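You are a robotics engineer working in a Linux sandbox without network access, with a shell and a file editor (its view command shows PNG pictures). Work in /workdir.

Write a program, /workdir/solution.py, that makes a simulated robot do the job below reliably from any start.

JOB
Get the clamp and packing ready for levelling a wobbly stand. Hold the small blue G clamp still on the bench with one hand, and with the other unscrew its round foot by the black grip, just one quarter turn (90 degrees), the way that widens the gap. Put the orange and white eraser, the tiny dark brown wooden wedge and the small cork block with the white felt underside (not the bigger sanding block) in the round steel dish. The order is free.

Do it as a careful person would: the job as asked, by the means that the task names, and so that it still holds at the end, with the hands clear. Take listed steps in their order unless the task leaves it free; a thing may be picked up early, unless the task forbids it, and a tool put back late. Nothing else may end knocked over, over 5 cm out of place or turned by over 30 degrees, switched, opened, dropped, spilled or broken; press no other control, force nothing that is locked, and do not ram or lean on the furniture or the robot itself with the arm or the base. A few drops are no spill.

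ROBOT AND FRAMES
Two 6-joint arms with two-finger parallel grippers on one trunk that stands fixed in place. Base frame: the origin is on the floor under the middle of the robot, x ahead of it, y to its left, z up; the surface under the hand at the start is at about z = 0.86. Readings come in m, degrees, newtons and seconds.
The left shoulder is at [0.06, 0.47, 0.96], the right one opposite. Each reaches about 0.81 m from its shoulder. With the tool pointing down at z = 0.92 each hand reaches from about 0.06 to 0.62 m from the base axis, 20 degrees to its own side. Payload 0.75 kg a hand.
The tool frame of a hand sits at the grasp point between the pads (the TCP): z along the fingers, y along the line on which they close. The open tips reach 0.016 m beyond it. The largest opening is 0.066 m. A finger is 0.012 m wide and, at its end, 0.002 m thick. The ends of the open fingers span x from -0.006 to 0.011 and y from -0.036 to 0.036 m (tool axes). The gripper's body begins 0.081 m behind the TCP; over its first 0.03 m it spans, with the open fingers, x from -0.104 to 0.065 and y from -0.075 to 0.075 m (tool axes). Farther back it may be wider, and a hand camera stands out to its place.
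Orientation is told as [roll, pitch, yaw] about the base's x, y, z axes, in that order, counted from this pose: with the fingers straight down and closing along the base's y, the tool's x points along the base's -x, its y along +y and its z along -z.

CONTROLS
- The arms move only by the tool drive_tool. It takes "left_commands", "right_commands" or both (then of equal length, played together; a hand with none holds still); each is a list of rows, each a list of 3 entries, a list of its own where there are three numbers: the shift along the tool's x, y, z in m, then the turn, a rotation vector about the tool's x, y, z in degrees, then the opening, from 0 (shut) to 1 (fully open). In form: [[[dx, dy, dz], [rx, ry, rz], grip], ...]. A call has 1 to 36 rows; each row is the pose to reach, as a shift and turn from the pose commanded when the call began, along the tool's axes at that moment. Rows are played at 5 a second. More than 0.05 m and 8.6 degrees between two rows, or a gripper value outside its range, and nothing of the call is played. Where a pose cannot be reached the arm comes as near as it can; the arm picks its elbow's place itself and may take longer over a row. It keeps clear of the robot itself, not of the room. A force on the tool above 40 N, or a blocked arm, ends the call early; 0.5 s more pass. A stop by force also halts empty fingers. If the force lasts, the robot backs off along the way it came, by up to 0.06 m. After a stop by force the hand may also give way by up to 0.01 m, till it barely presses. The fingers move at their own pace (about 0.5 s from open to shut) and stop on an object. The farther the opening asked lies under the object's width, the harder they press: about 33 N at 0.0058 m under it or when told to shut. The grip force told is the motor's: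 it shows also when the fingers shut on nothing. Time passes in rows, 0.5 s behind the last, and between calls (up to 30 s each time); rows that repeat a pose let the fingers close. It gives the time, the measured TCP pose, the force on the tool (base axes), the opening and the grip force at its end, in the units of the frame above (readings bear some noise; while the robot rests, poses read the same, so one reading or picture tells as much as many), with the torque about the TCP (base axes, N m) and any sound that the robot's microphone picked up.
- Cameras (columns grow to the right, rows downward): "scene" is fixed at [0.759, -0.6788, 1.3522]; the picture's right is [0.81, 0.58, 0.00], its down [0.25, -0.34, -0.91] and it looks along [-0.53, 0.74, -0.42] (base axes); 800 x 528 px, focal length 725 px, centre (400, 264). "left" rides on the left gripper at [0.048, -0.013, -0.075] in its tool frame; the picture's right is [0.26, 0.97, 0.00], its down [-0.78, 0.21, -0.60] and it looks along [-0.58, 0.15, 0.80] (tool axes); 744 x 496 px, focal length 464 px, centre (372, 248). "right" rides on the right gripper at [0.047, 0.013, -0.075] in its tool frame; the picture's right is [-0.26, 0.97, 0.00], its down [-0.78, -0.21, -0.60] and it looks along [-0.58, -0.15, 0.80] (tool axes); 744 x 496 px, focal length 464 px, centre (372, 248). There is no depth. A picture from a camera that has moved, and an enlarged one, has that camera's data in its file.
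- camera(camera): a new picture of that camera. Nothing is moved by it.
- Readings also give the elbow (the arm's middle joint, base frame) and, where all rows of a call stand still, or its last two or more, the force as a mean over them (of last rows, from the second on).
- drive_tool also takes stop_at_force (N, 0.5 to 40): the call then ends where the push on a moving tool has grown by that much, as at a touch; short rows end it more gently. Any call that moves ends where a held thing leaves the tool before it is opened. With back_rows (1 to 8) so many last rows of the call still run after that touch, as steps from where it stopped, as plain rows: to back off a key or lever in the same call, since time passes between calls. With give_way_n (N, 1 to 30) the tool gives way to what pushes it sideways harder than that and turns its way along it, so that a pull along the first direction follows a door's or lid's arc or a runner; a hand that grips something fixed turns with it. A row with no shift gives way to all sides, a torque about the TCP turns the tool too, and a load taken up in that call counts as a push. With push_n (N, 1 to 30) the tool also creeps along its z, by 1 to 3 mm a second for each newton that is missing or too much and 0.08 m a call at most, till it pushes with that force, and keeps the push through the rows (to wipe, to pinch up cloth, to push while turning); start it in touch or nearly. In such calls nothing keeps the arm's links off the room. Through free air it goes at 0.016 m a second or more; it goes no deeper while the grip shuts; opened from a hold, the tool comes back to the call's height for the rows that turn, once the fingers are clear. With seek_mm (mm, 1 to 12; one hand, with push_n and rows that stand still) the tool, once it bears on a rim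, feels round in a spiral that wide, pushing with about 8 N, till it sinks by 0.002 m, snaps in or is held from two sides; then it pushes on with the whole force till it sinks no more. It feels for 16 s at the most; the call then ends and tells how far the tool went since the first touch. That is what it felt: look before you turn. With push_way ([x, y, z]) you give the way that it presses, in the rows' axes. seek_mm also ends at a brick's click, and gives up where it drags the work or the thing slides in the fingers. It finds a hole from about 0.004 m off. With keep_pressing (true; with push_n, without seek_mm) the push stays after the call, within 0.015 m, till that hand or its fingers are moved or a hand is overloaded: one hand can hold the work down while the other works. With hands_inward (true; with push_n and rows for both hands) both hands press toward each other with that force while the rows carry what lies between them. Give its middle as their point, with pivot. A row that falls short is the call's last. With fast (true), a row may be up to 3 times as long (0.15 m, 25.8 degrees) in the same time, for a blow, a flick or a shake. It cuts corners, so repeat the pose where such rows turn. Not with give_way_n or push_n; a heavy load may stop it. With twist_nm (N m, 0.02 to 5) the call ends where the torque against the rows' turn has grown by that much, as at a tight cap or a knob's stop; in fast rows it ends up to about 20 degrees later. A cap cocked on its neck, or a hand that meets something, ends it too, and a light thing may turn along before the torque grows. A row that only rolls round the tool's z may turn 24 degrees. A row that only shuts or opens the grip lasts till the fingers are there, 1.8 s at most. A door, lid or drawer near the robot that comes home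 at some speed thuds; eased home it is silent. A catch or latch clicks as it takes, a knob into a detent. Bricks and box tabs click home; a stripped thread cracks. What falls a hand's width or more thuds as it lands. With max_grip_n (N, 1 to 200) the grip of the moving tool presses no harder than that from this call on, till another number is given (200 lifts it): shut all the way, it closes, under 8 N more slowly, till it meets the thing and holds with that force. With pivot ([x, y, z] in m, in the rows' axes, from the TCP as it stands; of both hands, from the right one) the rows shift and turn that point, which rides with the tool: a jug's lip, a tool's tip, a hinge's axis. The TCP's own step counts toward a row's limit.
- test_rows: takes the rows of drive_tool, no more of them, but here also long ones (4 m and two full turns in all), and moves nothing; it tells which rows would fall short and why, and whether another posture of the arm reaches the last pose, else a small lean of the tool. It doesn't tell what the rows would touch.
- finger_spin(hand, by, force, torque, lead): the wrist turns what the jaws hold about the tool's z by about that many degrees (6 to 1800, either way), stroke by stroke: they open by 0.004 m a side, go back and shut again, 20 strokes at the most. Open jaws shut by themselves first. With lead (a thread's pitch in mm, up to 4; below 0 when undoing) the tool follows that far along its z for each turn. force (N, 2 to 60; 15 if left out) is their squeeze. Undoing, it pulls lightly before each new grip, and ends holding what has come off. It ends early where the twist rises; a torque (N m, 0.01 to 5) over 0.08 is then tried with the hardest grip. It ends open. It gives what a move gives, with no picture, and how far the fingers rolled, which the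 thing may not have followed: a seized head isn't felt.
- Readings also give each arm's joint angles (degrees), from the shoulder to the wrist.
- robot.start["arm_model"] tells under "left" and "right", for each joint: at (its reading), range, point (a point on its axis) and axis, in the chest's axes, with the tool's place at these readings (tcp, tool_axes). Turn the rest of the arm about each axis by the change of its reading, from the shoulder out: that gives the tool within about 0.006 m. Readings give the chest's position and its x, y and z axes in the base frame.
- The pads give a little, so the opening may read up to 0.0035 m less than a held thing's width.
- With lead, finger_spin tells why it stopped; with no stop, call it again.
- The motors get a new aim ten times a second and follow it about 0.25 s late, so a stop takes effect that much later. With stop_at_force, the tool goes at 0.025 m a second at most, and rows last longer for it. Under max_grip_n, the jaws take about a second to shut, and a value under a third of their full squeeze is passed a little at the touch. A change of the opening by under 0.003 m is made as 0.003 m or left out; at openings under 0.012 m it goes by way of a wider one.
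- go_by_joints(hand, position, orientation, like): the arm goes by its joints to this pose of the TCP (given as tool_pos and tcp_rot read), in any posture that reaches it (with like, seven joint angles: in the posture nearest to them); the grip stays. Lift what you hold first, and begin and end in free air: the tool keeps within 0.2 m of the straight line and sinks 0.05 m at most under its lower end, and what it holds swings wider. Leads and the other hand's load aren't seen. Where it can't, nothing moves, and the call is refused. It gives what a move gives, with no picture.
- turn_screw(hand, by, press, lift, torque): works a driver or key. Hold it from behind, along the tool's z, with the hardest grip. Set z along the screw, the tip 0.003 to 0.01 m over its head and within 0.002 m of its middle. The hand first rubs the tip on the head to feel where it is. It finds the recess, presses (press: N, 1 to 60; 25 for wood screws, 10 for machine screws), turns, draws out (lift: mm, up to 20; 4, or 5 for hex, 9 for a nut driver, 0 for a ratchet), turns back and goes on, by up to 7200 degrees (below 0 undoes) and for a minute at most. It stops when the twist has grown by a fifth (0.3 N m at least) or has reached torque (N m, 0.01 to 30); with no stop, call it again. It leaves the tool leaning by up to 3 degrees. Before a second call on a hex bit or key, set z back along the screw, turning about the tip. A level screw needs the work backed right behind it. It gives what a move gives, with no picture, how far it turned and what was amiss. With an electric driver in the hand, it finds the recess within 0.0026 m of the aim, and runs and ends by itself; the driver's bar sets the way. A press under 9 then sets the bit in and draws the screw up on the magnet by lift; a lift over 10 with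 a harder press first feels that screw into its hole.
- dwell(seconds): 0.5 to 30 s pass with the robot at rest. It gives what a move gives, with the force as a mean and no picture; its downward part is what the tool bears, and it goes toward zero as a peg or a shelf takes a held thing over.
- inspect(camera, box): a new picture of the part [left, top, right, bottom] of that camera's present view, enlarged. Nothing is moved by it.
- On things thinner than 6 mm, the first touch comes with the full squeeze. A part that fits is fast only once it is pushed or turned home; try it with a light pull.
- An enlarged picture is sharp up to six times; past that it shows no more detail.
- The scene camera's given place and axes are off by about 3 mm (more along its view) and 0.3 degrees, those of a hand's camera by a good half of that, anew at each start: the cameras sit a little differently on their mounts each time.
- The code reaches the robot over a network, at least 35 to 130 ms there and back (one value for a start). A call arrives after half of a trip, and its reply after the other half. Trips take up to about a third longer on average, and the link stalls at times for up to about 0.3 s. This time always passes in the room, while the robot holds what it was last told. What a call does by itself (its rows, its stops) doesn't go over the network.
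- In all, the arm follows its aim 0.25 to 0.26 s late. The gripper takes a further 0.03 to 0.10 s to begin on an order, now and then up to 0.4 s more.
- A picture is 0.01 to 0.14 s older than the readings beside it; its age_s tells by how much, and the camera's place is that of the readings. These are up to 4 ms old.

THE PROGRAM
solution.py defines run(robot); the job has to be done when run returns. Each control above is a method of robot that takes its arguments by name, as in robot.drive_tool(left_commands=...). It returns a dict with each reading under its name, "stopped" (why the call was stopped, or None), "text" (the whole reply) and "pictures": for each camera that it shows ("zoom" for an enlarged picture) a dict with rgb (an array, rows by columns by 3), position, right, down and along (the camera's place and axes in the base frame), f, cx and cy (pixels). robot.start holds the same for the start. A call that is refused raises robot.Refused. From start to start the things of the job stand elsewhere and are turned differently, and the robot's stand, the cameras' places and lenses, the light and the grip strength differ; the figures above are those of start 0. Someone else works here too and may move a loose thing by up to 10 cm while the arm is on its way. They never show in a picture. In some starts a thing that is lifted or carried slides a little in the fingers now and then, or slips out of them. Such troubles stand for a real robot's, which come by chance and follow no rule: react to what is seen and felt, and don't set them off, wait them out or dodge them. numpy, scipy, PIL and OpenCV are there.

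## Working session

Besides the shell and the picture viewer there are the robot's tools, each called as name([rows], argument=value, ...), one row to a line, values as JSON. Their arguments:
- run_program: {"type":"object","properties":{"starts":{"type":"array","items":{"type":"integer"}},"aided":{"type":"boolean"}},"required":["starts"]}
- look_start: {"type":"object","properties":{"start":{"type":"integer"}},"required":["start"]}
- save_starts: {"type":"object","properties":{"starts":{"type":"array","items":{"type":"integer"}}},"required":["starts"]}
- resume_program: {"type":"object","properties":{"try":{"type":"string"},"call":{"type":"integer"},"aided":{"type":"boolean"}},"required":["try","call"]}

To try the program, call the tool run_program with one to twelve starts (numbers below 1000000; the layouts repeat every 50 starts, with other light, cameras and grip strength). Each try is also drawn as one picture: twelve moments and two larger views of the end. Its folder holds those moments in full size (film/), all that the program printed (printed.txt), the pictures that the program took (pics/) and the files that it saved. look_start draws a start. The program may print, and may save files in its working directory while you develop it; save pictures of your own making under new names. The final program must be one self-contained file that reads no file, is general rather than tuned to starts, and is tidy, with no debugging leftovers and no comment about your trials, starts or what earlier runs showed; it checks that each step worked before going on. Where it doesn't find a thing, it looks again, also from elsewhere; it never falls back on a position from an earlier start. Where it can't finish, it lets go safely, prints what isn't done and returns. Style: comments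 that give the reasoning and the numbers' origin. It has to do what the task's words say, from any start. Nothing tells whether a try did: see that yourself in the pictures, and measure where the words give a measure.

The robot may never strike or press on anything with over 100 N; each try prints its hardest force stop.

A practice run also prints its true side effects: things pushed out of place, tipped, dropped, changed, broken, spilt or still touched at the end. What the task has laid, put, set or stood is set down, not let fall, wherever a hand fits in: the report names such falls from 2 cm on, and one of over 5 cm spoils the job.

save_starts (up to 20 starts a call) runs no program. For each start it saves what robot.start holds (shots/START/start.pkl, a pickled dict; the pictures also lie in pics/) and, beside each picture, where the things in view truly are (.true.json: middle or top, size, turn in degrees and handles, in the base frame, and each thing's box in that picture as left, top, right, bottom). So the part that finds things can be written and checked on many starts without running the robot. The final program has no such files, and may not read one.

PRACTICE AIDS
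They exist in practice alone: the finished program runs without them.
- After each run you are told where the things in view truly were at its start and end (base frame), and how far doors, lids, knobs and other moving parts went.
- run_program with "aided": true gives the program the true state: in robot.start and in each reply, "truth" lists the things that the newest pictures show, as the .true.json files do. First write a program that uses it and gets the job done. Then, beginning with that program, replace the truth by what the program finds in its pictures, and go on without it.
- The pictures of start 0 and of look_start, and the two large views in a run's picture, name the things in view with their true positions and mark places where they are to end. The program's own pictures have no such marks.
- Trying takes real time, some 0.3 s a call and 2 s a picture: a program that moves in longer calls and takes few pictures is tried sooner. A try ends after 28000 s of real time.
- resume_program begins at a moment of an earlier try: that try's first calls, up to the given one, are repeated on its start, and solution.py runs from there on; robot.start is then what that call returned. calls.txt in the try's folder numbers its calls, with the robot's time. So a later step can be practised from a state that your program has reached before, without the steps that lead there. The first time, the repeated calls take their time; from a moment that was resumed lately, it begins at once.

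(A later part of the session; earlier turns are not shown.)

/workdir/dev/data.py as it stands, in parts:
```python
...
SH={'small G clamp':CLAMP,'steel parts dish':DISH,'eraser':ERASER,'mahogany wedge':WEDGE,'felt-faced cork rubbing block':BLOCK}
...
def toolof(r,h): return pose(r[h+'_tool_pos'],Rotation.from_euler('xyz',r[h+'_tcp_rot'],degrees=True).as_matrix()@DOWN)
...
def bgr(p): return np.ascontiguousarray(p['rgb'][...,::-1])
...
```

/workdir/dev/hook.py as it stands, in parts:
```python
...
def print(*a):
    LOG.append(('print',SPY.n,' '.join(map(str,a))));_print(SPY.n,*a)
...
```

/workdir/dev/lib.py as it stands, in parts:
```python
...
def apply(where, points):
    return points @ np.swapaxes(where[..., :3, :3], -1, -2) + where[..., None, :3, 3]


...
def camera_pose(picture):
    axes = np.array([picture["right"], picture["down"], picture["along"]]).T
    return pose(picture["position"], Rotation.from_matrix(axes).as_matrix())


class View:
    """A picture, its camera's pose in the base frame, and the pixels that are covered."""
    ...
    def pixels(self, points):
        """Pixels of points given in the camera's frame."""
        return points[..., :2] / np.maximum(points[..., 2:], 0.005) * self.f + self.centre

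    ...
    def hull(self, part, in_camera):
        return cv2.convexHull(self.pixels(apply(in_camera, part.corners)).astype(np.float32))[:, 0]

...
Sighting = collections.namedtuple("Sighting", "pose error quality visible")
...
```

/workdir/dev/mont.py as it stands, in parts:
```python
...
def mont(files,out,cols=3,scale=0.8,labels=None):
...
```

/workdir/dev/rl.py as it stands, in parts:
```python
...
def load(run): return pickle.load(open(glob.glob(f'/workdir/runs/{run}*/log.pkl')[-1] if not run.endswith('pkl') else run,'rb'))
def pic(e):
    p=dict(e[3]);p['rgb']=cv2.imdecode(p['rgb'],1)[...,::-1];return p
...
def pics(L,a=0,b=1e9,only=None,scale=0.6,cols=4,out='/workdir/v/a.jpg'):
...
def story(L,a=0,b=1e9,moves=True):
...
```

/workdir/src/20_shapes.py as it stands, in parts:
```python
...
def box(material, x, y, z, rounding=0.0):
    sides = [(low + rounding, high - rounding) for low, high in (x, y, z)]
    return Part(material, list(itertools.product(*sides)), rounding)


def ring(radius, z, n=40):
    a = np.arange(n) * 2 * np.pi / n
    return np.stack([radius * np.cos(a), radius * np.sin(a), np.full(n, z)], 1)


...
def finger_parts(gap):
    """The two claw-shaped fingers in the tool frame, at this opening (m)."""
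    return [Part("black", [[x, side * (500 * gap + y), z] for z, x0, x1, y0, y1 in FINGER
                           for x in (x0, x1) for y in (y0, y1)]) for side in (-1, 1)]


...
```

View /workdir/v/a.jpg

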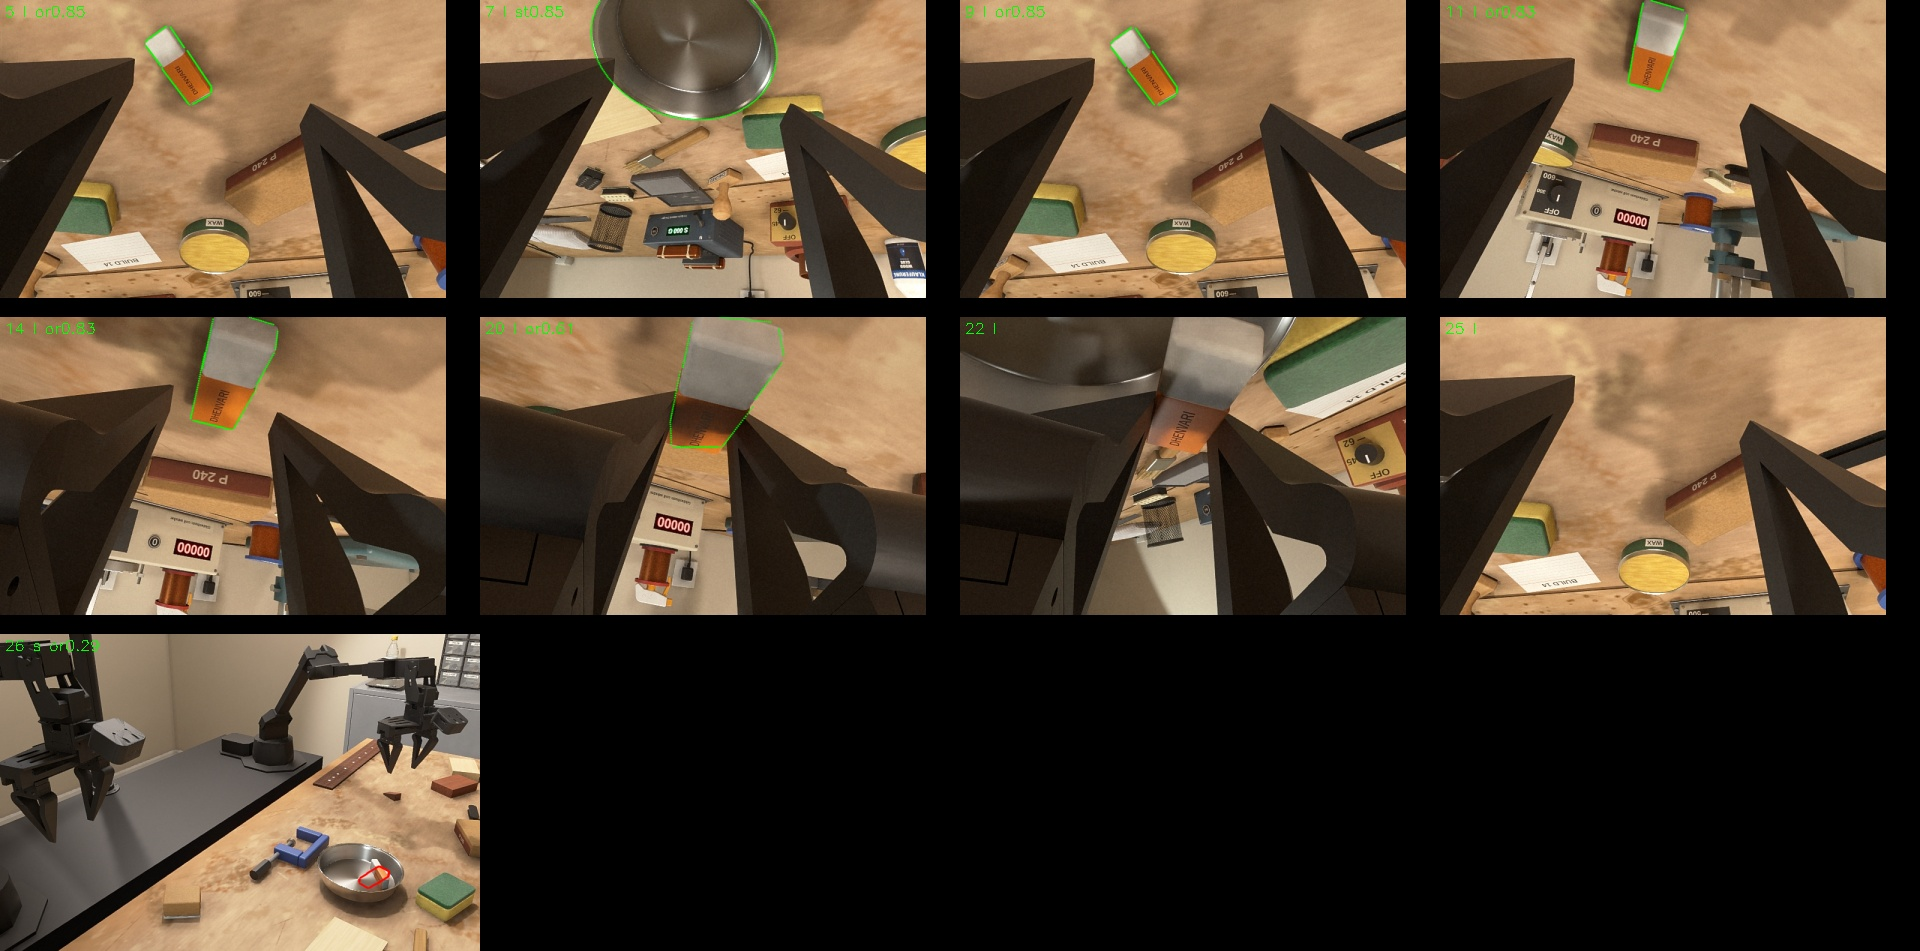

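```bash
cd /workdir; python - <<'E'
import sys;sys.path.insert(0,'dev')
from rl import *
L=load('006_start0');story(L,74,110,False)
pics(L,74,108,lambda e:e[2]!='scene',0.55)
for n in (22,106):
  T={t['name']:t for e in L if e[0]=='pic' and e[1]==n for t in e[4]}
  print({k:(t['centre'],t['yaw'],t['tilt']) for k,t in T.items() if k in SH})
E
```

```text
81 in dish eraser {'area': 0.74, 'merit': 0.84}
81 in dish wedge {'area': 0.63, 'merit': 0.33}
81 in dish cork block {'area': 0.0, 'merit': 0.0}
85 the eraser is out of sight
90 in dish eraser {'area': 0.29, 'merit': 0.49}
90 in dish wedge {'area': 0.32, 'merit': 0.0}
90 in dish cork block {'area': 0.0, 'merit': 0.0}
95 l grip 36.0 -> 35.7 F 0.0 [11.9, -2.9, -2.7]
102 l grip 0.0 -> 18.9 F 33.1 [4.0, -2.0, 13.2]
104 in hand wedge {'merit': 0.87, 'visible': 0.65}
104 place wedge {'cost': 0.27, 'lying': [544.0, -36.0, 868.0], 'dish': [553.0, -27.0, 860.0]}
106 in hand wedge {'merit': 0.85, 'visible': 0.65}
106 the dish is out of sight
{'small G clamp': ([0.415, 0.012, 0.872], -90.0, 0), 'eraser': ([0.576, -0.008, 0.926], 116.0, 20), 'steel parts dish': ([0.55, -0.026, 0.881], -171.0, 0), 'mahogany wedge': ([0.481, 0.371, 0.87], 148.0, 0), 'felt-faced cork rubbing block': ([0.338, -0.262, 0.876], -141.0, 0)}
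{'small G clamp': ([0.415, 0.012, 0.872], -90.0, 0), 'eraser': ([0.581, -0.007, 0.885], 130.0, 90), 'steel parts dish': ([0.55, -0.026, 0.881], -171.0, 0), 'mahogany wedge': ([0.541, -0.033, 0.932], 156.0, 13), 'felt-faced cork rubbing block': ([0.338, -0.262, 0.876], -141.0, 0)}
```

View /workdir/v/a.jpg

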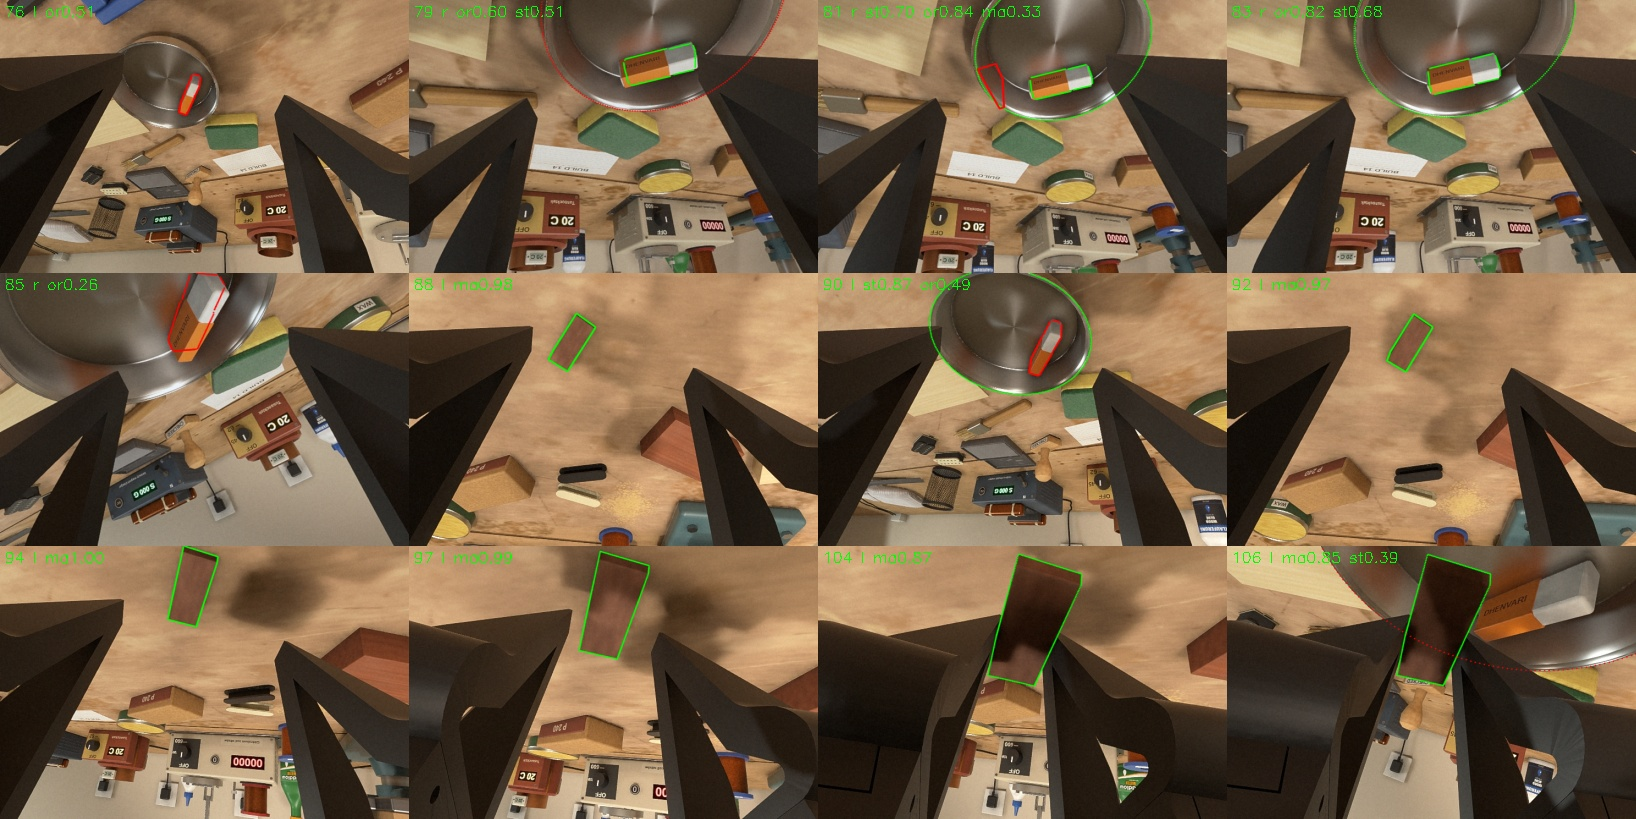

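```bash
cd /workdir; python - <<'E'
import sys;sys.path.insert(0,'dev')
from rl import *
L=load('006_start0');ims=[]
for n in (7,81,90):
    e=[e for e in L if e[0]=='pic' and e[1]==n][0];p=pic(e)
    d=max([s[2] for s in L if s[0]=='sight' and s[1]==n and s[2]['mat']=='steel'],key=lambda d:d['s'][2]);S=Sighting(*d['s'])
    M=inv(d['camera'])@d['pivot']@inv(S.error)@inv(d['pivot'])@S.pose;v=View(p)
    im=cv2.resize(bgr(p),None,fx=2,fy=2,interpolation=cv2.INTER_CUBIC)
    for r,z,c in ((75,42,(0,255,0)),(71,42,(0,255,255)),(62,14,(0,0,255)),(62,6,(255,100,0))):
        for u in v.pixels(apply(M,ring(r,z,60)/1000))*2+.5: cv2.circle(im,tuple(map(int,u)),1,c,-1)
    ims.append(im[:480,350:1250])
st=L[0][2];mount=inv(toolof(st,'left'))@camera_pose(st['pictures']['left'])
for n,g in ((14,.039),(104,.0189),(92,.066)):
    e=[e for e in L if e[0]=='pic' and e[1]==n][0];p=pic(e);v=View(p,np.eye(4),mount)
    im=cv2.convertScaleAbs(bgr(p),alpha=1.8)
    ex=[box('black',(-20,22),sorted((s*(500*g+3),s*(500*g+40))),(-72,-44)) for s in (-1,1)]
    for P in finger_parts(g)+ex: cv2.polylines(im,[v.hull(P,inv(mount)).astype(np.int32)],True,(0,255,0),1)
    ims.append(im)
mont([ims[i] for i in (0,3,1,4,2,5)],'v/a.jpg',2,1.0)
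E
```

```text
(no output)
```

View /workdir/v/a.jpg

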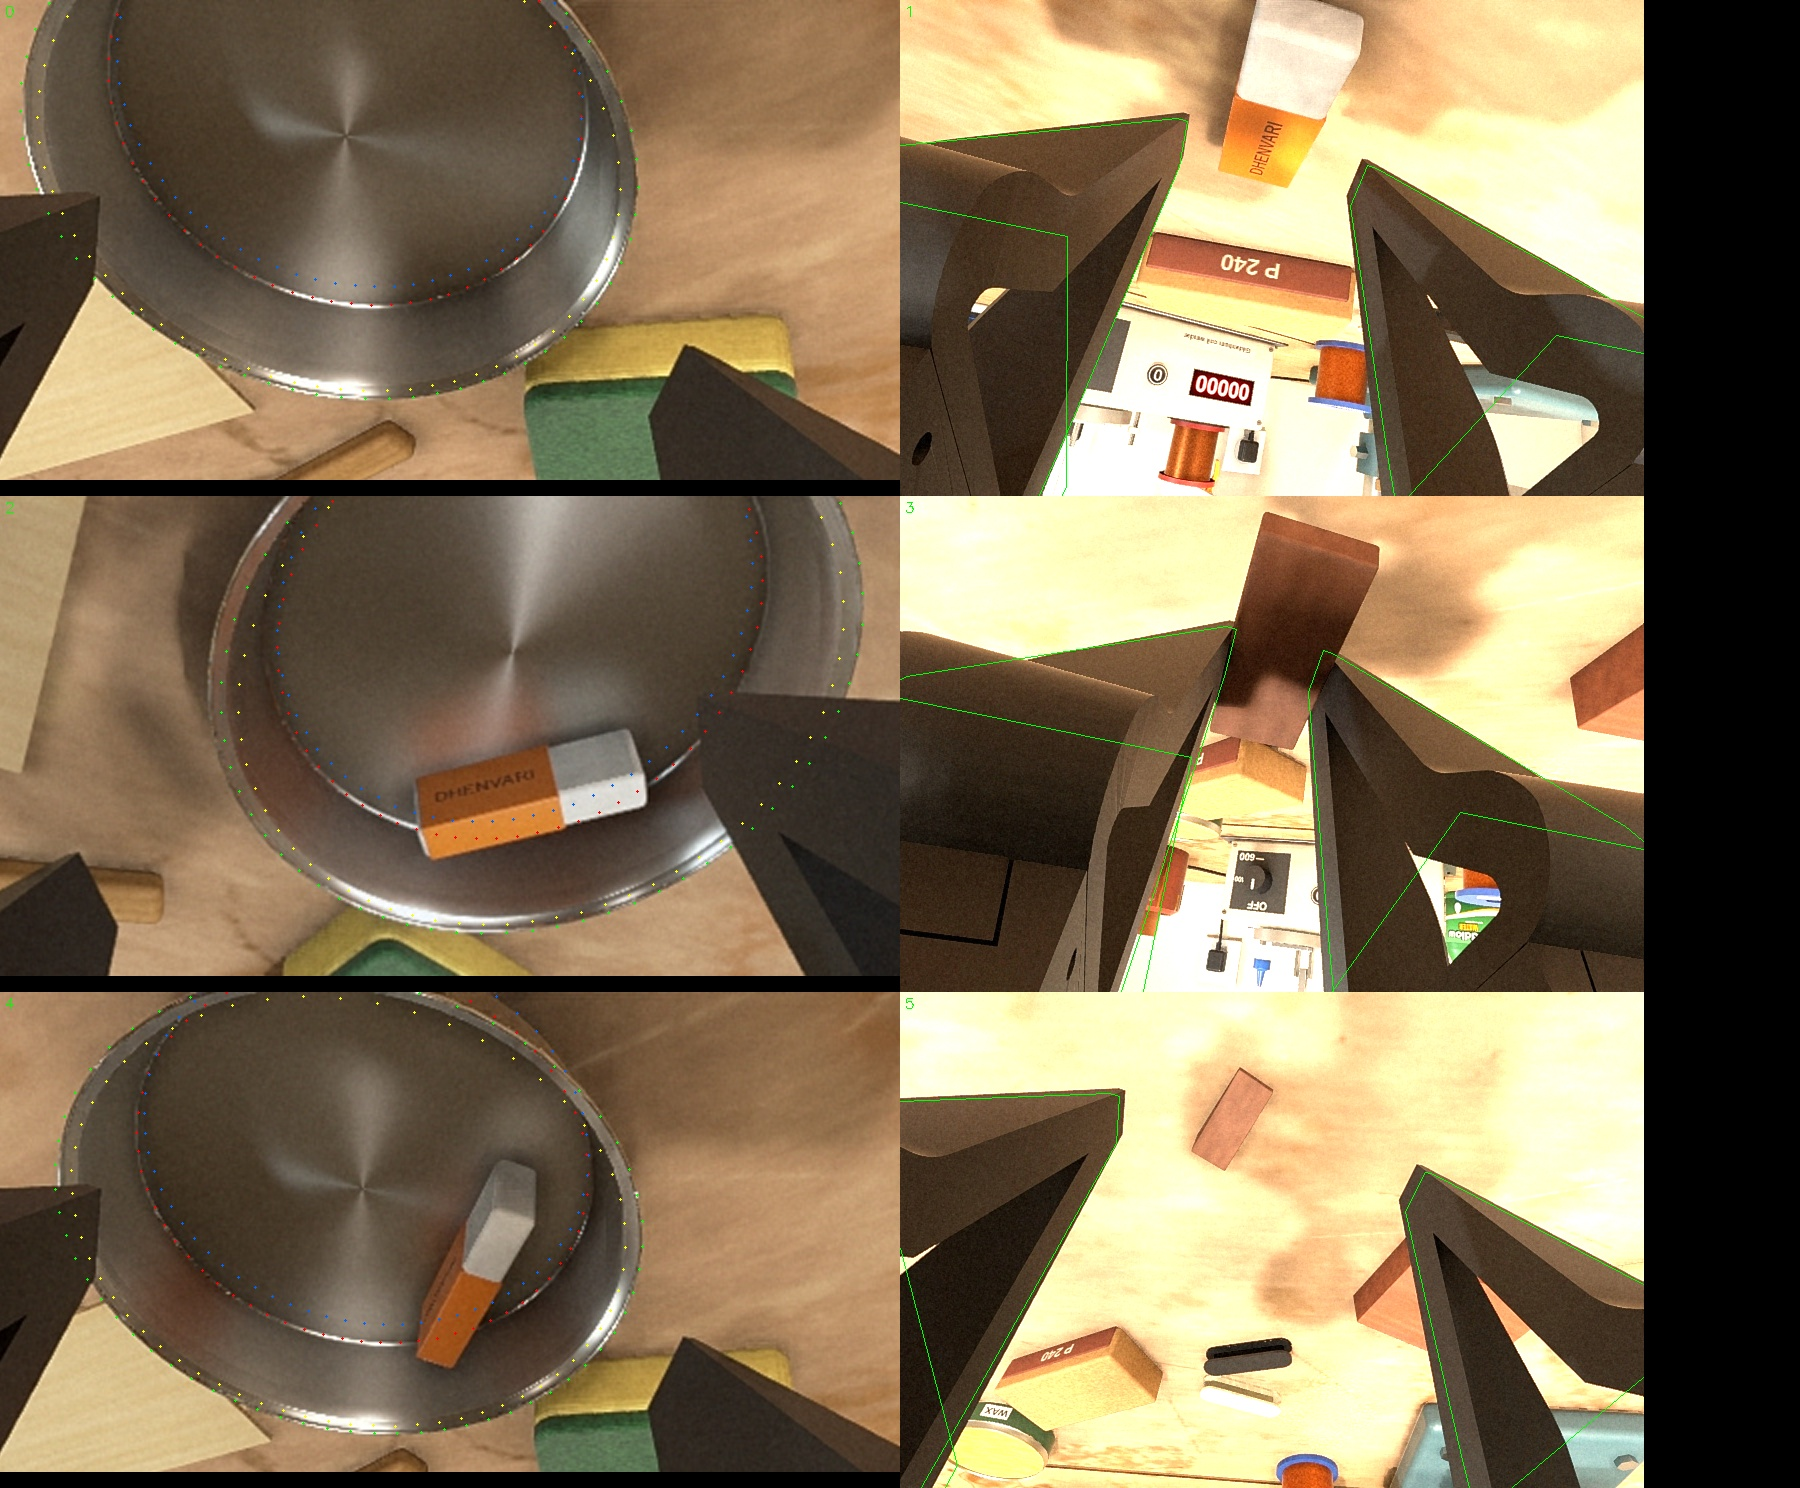

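```bash
cd /workdir; wc -l src/*.py; cat src/00_head.py src/10_kin.py src/20_shapes.py
```

```text
    9 src/00_head.py
   90 src/10_kin.py
  104 src/20_shapes.py
  184 src/30_vision.py
  143 src/35_search.py
  146 src/40_arm.py
  239 src/50_plan.py
  310 src/60_job.py
 1225 total
import collections
import itertools

import cv2
import numpy as np
from numpy.linalg import inv, norm
from scipy import ndimage
from scipy.spatial.transform import Rotation

# ------------------------------------------------------------------ kinematics
DOWN = np.diag([-1.0, 1.0, -1.0])        # tool axes at roll = pitch = yaw = 0
UP = np.array([0.0, 0.0, 1.0])
# Tool axes in the last link's frame, whose x runs along the fingers.
TOOL_IN_LINK = np.array([[0.0, 0, 1], [0, 1, 0], [-1, 0, 0]])


def pose(position=(0, 0, 0), axes=np.eye(3)):
    """4 x 4 pose(s) from position(s) and axes given as columns."""
    shape = np.broadcast_shapes(np.shape(position)[:-1], np.shape(axes)[:-2])
    out = np.zeros(shape + (4, 4))
    out[..., :3, :3], out[..., :3, 3], out[..., 3, 3] = axes, position, 1.0
    return out


def turn(axis, degrees):
    """Pose(s) that only turn, about the named axis."""
    vector = np.multiply.outer(np.asarray(degrees, float), np.eye(3)["xyz".index(axis)])
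    return pose(axes=Rotation.from_rotvec(vector, degrees=True).as_matrix())


def apply(where, points):
    return points @ np.swapaxes(where[..., :3, :3], -1, -2) + where[..., None, :3, 3]


def shifted(where, shift):
    return pose(where[..., :3, 3] + shift, where[..., :3, :3])


def rotvec(axes):
    return Rotation.from_matrix(axes).as_rotvec(degrees=True)


def apart(a, b):
    """Distance (m) and angle (degrees) between two poses."""
    return norm(a[:3, 3] - b[:3, 3]), norm(rotvec(a[:3, :3] @ b[:3, :3].T))


def line(a, b, step=0.02, degrees=5.0):
    """Poses on the straight way from a (left out) to b."""
    distance, angle = apart(a, b)
    n = int(max(1, np.ceil(distance / step), np.ceil(angle / degrees)))
    s = np.arange(1, n + 1)[:, None] / n
    swing = Rotation.from_rotvec(s * rotvec(b[:3, :3] @ a[:3, :3].T), degrees=True)
    return pose(a[:3, 3] + s * (b[:3, 3] - a[:3, 3]), swing.as_matrix() @ a[:3, :3])


class Chain:
    """One arm's closed-form kinematics, elbow up. Joints, in degrees: azimuth, rise of the
    upper arm, bend of the elbow, roll of the forearm, bend of the wrist, roll of the hand."""

    # Inside the ranges of arm_model, and clear of the stretched elbow and the straight
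    # wrist, where a small step of the tool needs a large one of the joints.
    LOW = np.array([-100, 12, 14, -110, 14, -165])
    HIGH = np.array([100, 125, 150, 110, 120, 165])

    def __init__(self, model, chest):
        shoulder, elbow, wrist = np.array(model["point"])[[1, 3, 5]]
        self.shoulder = shoulder + chest
        self.upper, self.fore = norm(elbow - shoulder), norm(wrist - elbow)
        self.hand = norm(model["tcp"] - wrist)

    def forward(self, joints):
        q = np.radians(joints)
        upper = Rotation.from_euler("ZY", np.stack([q[..., 0], -q[..., 1]], -1))
        fore = Rotation.from_euler("ZY", np.stack([q[..., 0], q[..., 2] - q[..., 1]], -1))
        axes = (fore * Rotation.from_euler("XYX", q[..., 3:])).as_matrix() @ TOOL_IN_LINK
        wrist = self.shoulder + upper.apply([self.upper, 0, 0]) + fore.apply([self.fore, 0, 0])
        return pose(wrist + self.hand * axes[..., 2], axes)

    def inverse(self, tool):
        """Joints for the pose(s); out of reach, the elbow comes out straight."""
        wrist = tool[..., :3, 3] - self.hand * tool[..., :3, 2] - self.shoulder
        span, a, b = norm(wrist, axis=-1), self.upper, self.fore
        azimuth = np.arctan2(wrist[..., 1], wrist[..., 0])
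        bend = np.arccos(np.clip((span ** 2 - a * a - b * b) / (2 * a * b), -1, 1))
        rise = np.arcsin(wrist[..., 2] / span) + np.arctan2(b * np.sin(bend), a + b * np.cos(bend))
        fore = Rotation.from_euler("ZY", np.stack([azimuth, bend - rise], -1)).as_matrix()
        m = np.swapaxes(fore, -1, -2) @ tool[..., :3, :3] @ TOOL_IN_LINK.T
        return np.degrees(np.stack([azimuth, rise, bend,
                                    np.arctan2(m[..., 1, 0], -m[..., 2, 0]),
                                    np.arccos(np.clip(m[..., 0, 0], -1, 1)),
                                    np.arctan2(m[..., 0, 1], m[..., 0, 2])], -1))

    def slack(self, tool):
        """Degrees that the tightest joint has left at the pose(s); below 0: out of reach."""
        q = self.inverse(tool)
        return np.minimum(q - self.LOW, self.HIGH - q).min(-1)


# ---------------------------------------------------------------------- shapes
# Sizes were measured on the things and are written in mm. A thing is a set of convex parts;
# its frame has the origin under its middle, x along its length and z up.
BENCH = 0.86                             # height of the bench top
WORK_AREA = np.array([[0.18, -0.52], [0.82, 0.55]])     # the part of it that the arms reach


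def on_bench(points, margin=0.0):
    flat = np.asarray(points)[..., :2]
    return ((flat > WORK_AREA[0] - margin) & (flat < WORK_AREA[1] + margin)).all(-1)


class Part:
    """A convex piece: its corners, drawn in by the radius of its rounded edges."""

    def __init__(self, material, corners, rounding=0.0):
        self.material = material
        self.corners, self.rounding = np.asarray(corners, float) / 1000, rounding / 1000
        self.low = self.corners.min(0) - self.rounding
        self.high = self.corners.max(0) + self.rounding

    def distance(self, points):
        """From the points to the box round the part; below 0 inside it."""
        out = np.maximum(self.low - points, points - self.high)
        return norm(np.maximum(out, 0), axis=-1) + np.minimum(out.max(-1), 0)


def box(material, x, y, z, rounding=0.0):
    sides = [(low + rounding, high - rounding) for low, high in (x, y, z)]
    return Part(material, list(itertools.product(*sides)), rounding)


def ring(radius, z, n=40):
    a = np.arange(n) * 2 * np.pi / n
    return np.stack([radius * np.cos(a), radius * np.sin(a), np.full(n, z)], 1)


class Shape:
    """The first part is the one that is searched for by its colour. `rests` are the turns that
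    put the shape on its other sides, as it may lie after a fall."""

    def __init__(self, name, parts, rests=(), heavy_end=0.0):
        self.heavy_end = np.array([heavy_end / 1000, 0, 0])      # from the middle to its weight
        self.name, self.parts, self.material = name, parts, parts[0].material
        self.corners = np.concatenate([
            p.corners + p.rounding * np.sign(p.corners - p.corners.mean(0)) for p in parts])
        main = np.concatenate([p.corners for p in parts if p.material == self.material])
        self.middle, self.radius = main.mean(0), np.ptp(main, axis=0)[:2].mean() / 2
        self.rests = [np.eye(4)]
        for rest in rests:
            turned = apply(rest, self.corners)
            low, high = turned.min(0), turned.max(0)
            self.rests.append(shifted(rest, -np.r_[(low + high)[:2] / 2, low[2]]))


# The screw's axis runs along the clamp's x; the grip is an octagonal prism on it.
GRIP_MIDDLE = np.array([0.117, -0.025, 0.012])
GRIP_RADIUS, GRIP_WIDTH = 0.0107, 0.020  # to the edges; across the flats


def grip_part(degrees=0.0):
    a = np.radians(degrees + 22.5 + 45 * np.arange(8))
    corners = [[x, GRIP_RADIUS * np.cos(b), GRIP_RADIUS * np.sin(b)]
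               for x in (-0.023, 0.0225) for b in a]
    return Part("black", 1000 * (GRIP_MIDDLE + corners))


CLAMP = Shape("clamp", [box("blue", (-54, 54), (20.4, 36), (0, 24), 2.5),       # back
                        box("blue", (30, 54), (-36, 20.4), (0, 24), 2.5),       # nut
                        box("blue", (-54, -38.4), (-36, 20.4), (0, 24), 2.5),   # fixed jaw
                        grip_part()])
ERASER = Shape("eraser", [box("orange", (-29.5, 8.6), (-11.3, 11.3), (0, 12), 0.5),     # sleeve
                          box("white", (8.6, 31), (-11, 11), (0, 12), 1.9),
                          box("white", (-31, -27), (-11, 11), (0, 12), 1.9)],
               [turn("x", 90)])
WEDGE = Shape("wedge", [Part("mahogany", [[x, y, z] for y in (-10, 10) for x, z in
                                          ((-22, 0), (21.5, 0), (21.5, 4.6), (-22, 20))])],
              [turn("x", 90), turn("x", -90), turn("y", 160.5), turn("y", -90)], -6)
BLOCK = Shape("cork block", [box("cork", (-30, 30), (-22.5, 22.5), (4, 32), 2.7),
                             box("white", (-30, 30), (-22.5, 22.5), (0, 4), 0.7)],
              [turn("x", 180), turn("x", 90), turn("y", 90)])
# The dish's outside mirrors the bench, so only its grey opening is looked for.
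DISH_RIM, DISH_HEIGHT = 0.075, 0.042
FLOOR, FLOOR_RADIUS, MOUTH_RADIUS = BENCH + 0.008, 0.062, 0.071      # its inside
DISH = Shape("dish", [Part("steel", ring(1000 * DISH_RIM, 1000 * DISH_HEIGHT))])

# A finger in the tool frame: z, its extent in x, and in y outward from the pad.
FINGER = np.array([(16, -2, 8.5, 0, 2), (-35, -18, 17.5, 5, 31), (-55, -24, 21, 7, 33)])


def finger_parts(gap):
    """The two claw-shaped fingers in the tool frame, at this opening (m)."""
    return [Part("black", [[x, side * (500 * gap + y), z] for z, x0, x1, y0, y1 in FINGER
                           for x in (x0, x1) for y in (y0, y1)]) for side in (-1, 1)]


# Behind the fingers: the rail, the camera's bracket across it, the camera, the wrist.
HAND_BODY = [box("black", (-30, 25), (-75, 75), (-111, -72)),
             box("black", (-104, 65), (-30, 30), (-135, -81)),
             box("black", (36, 60), (-25, 25), (-81, -68)),
             box("black", (-40, 40), (-40, 40), (-220, -111))]
HAND = Shape("hand", HAND_BODY)
```

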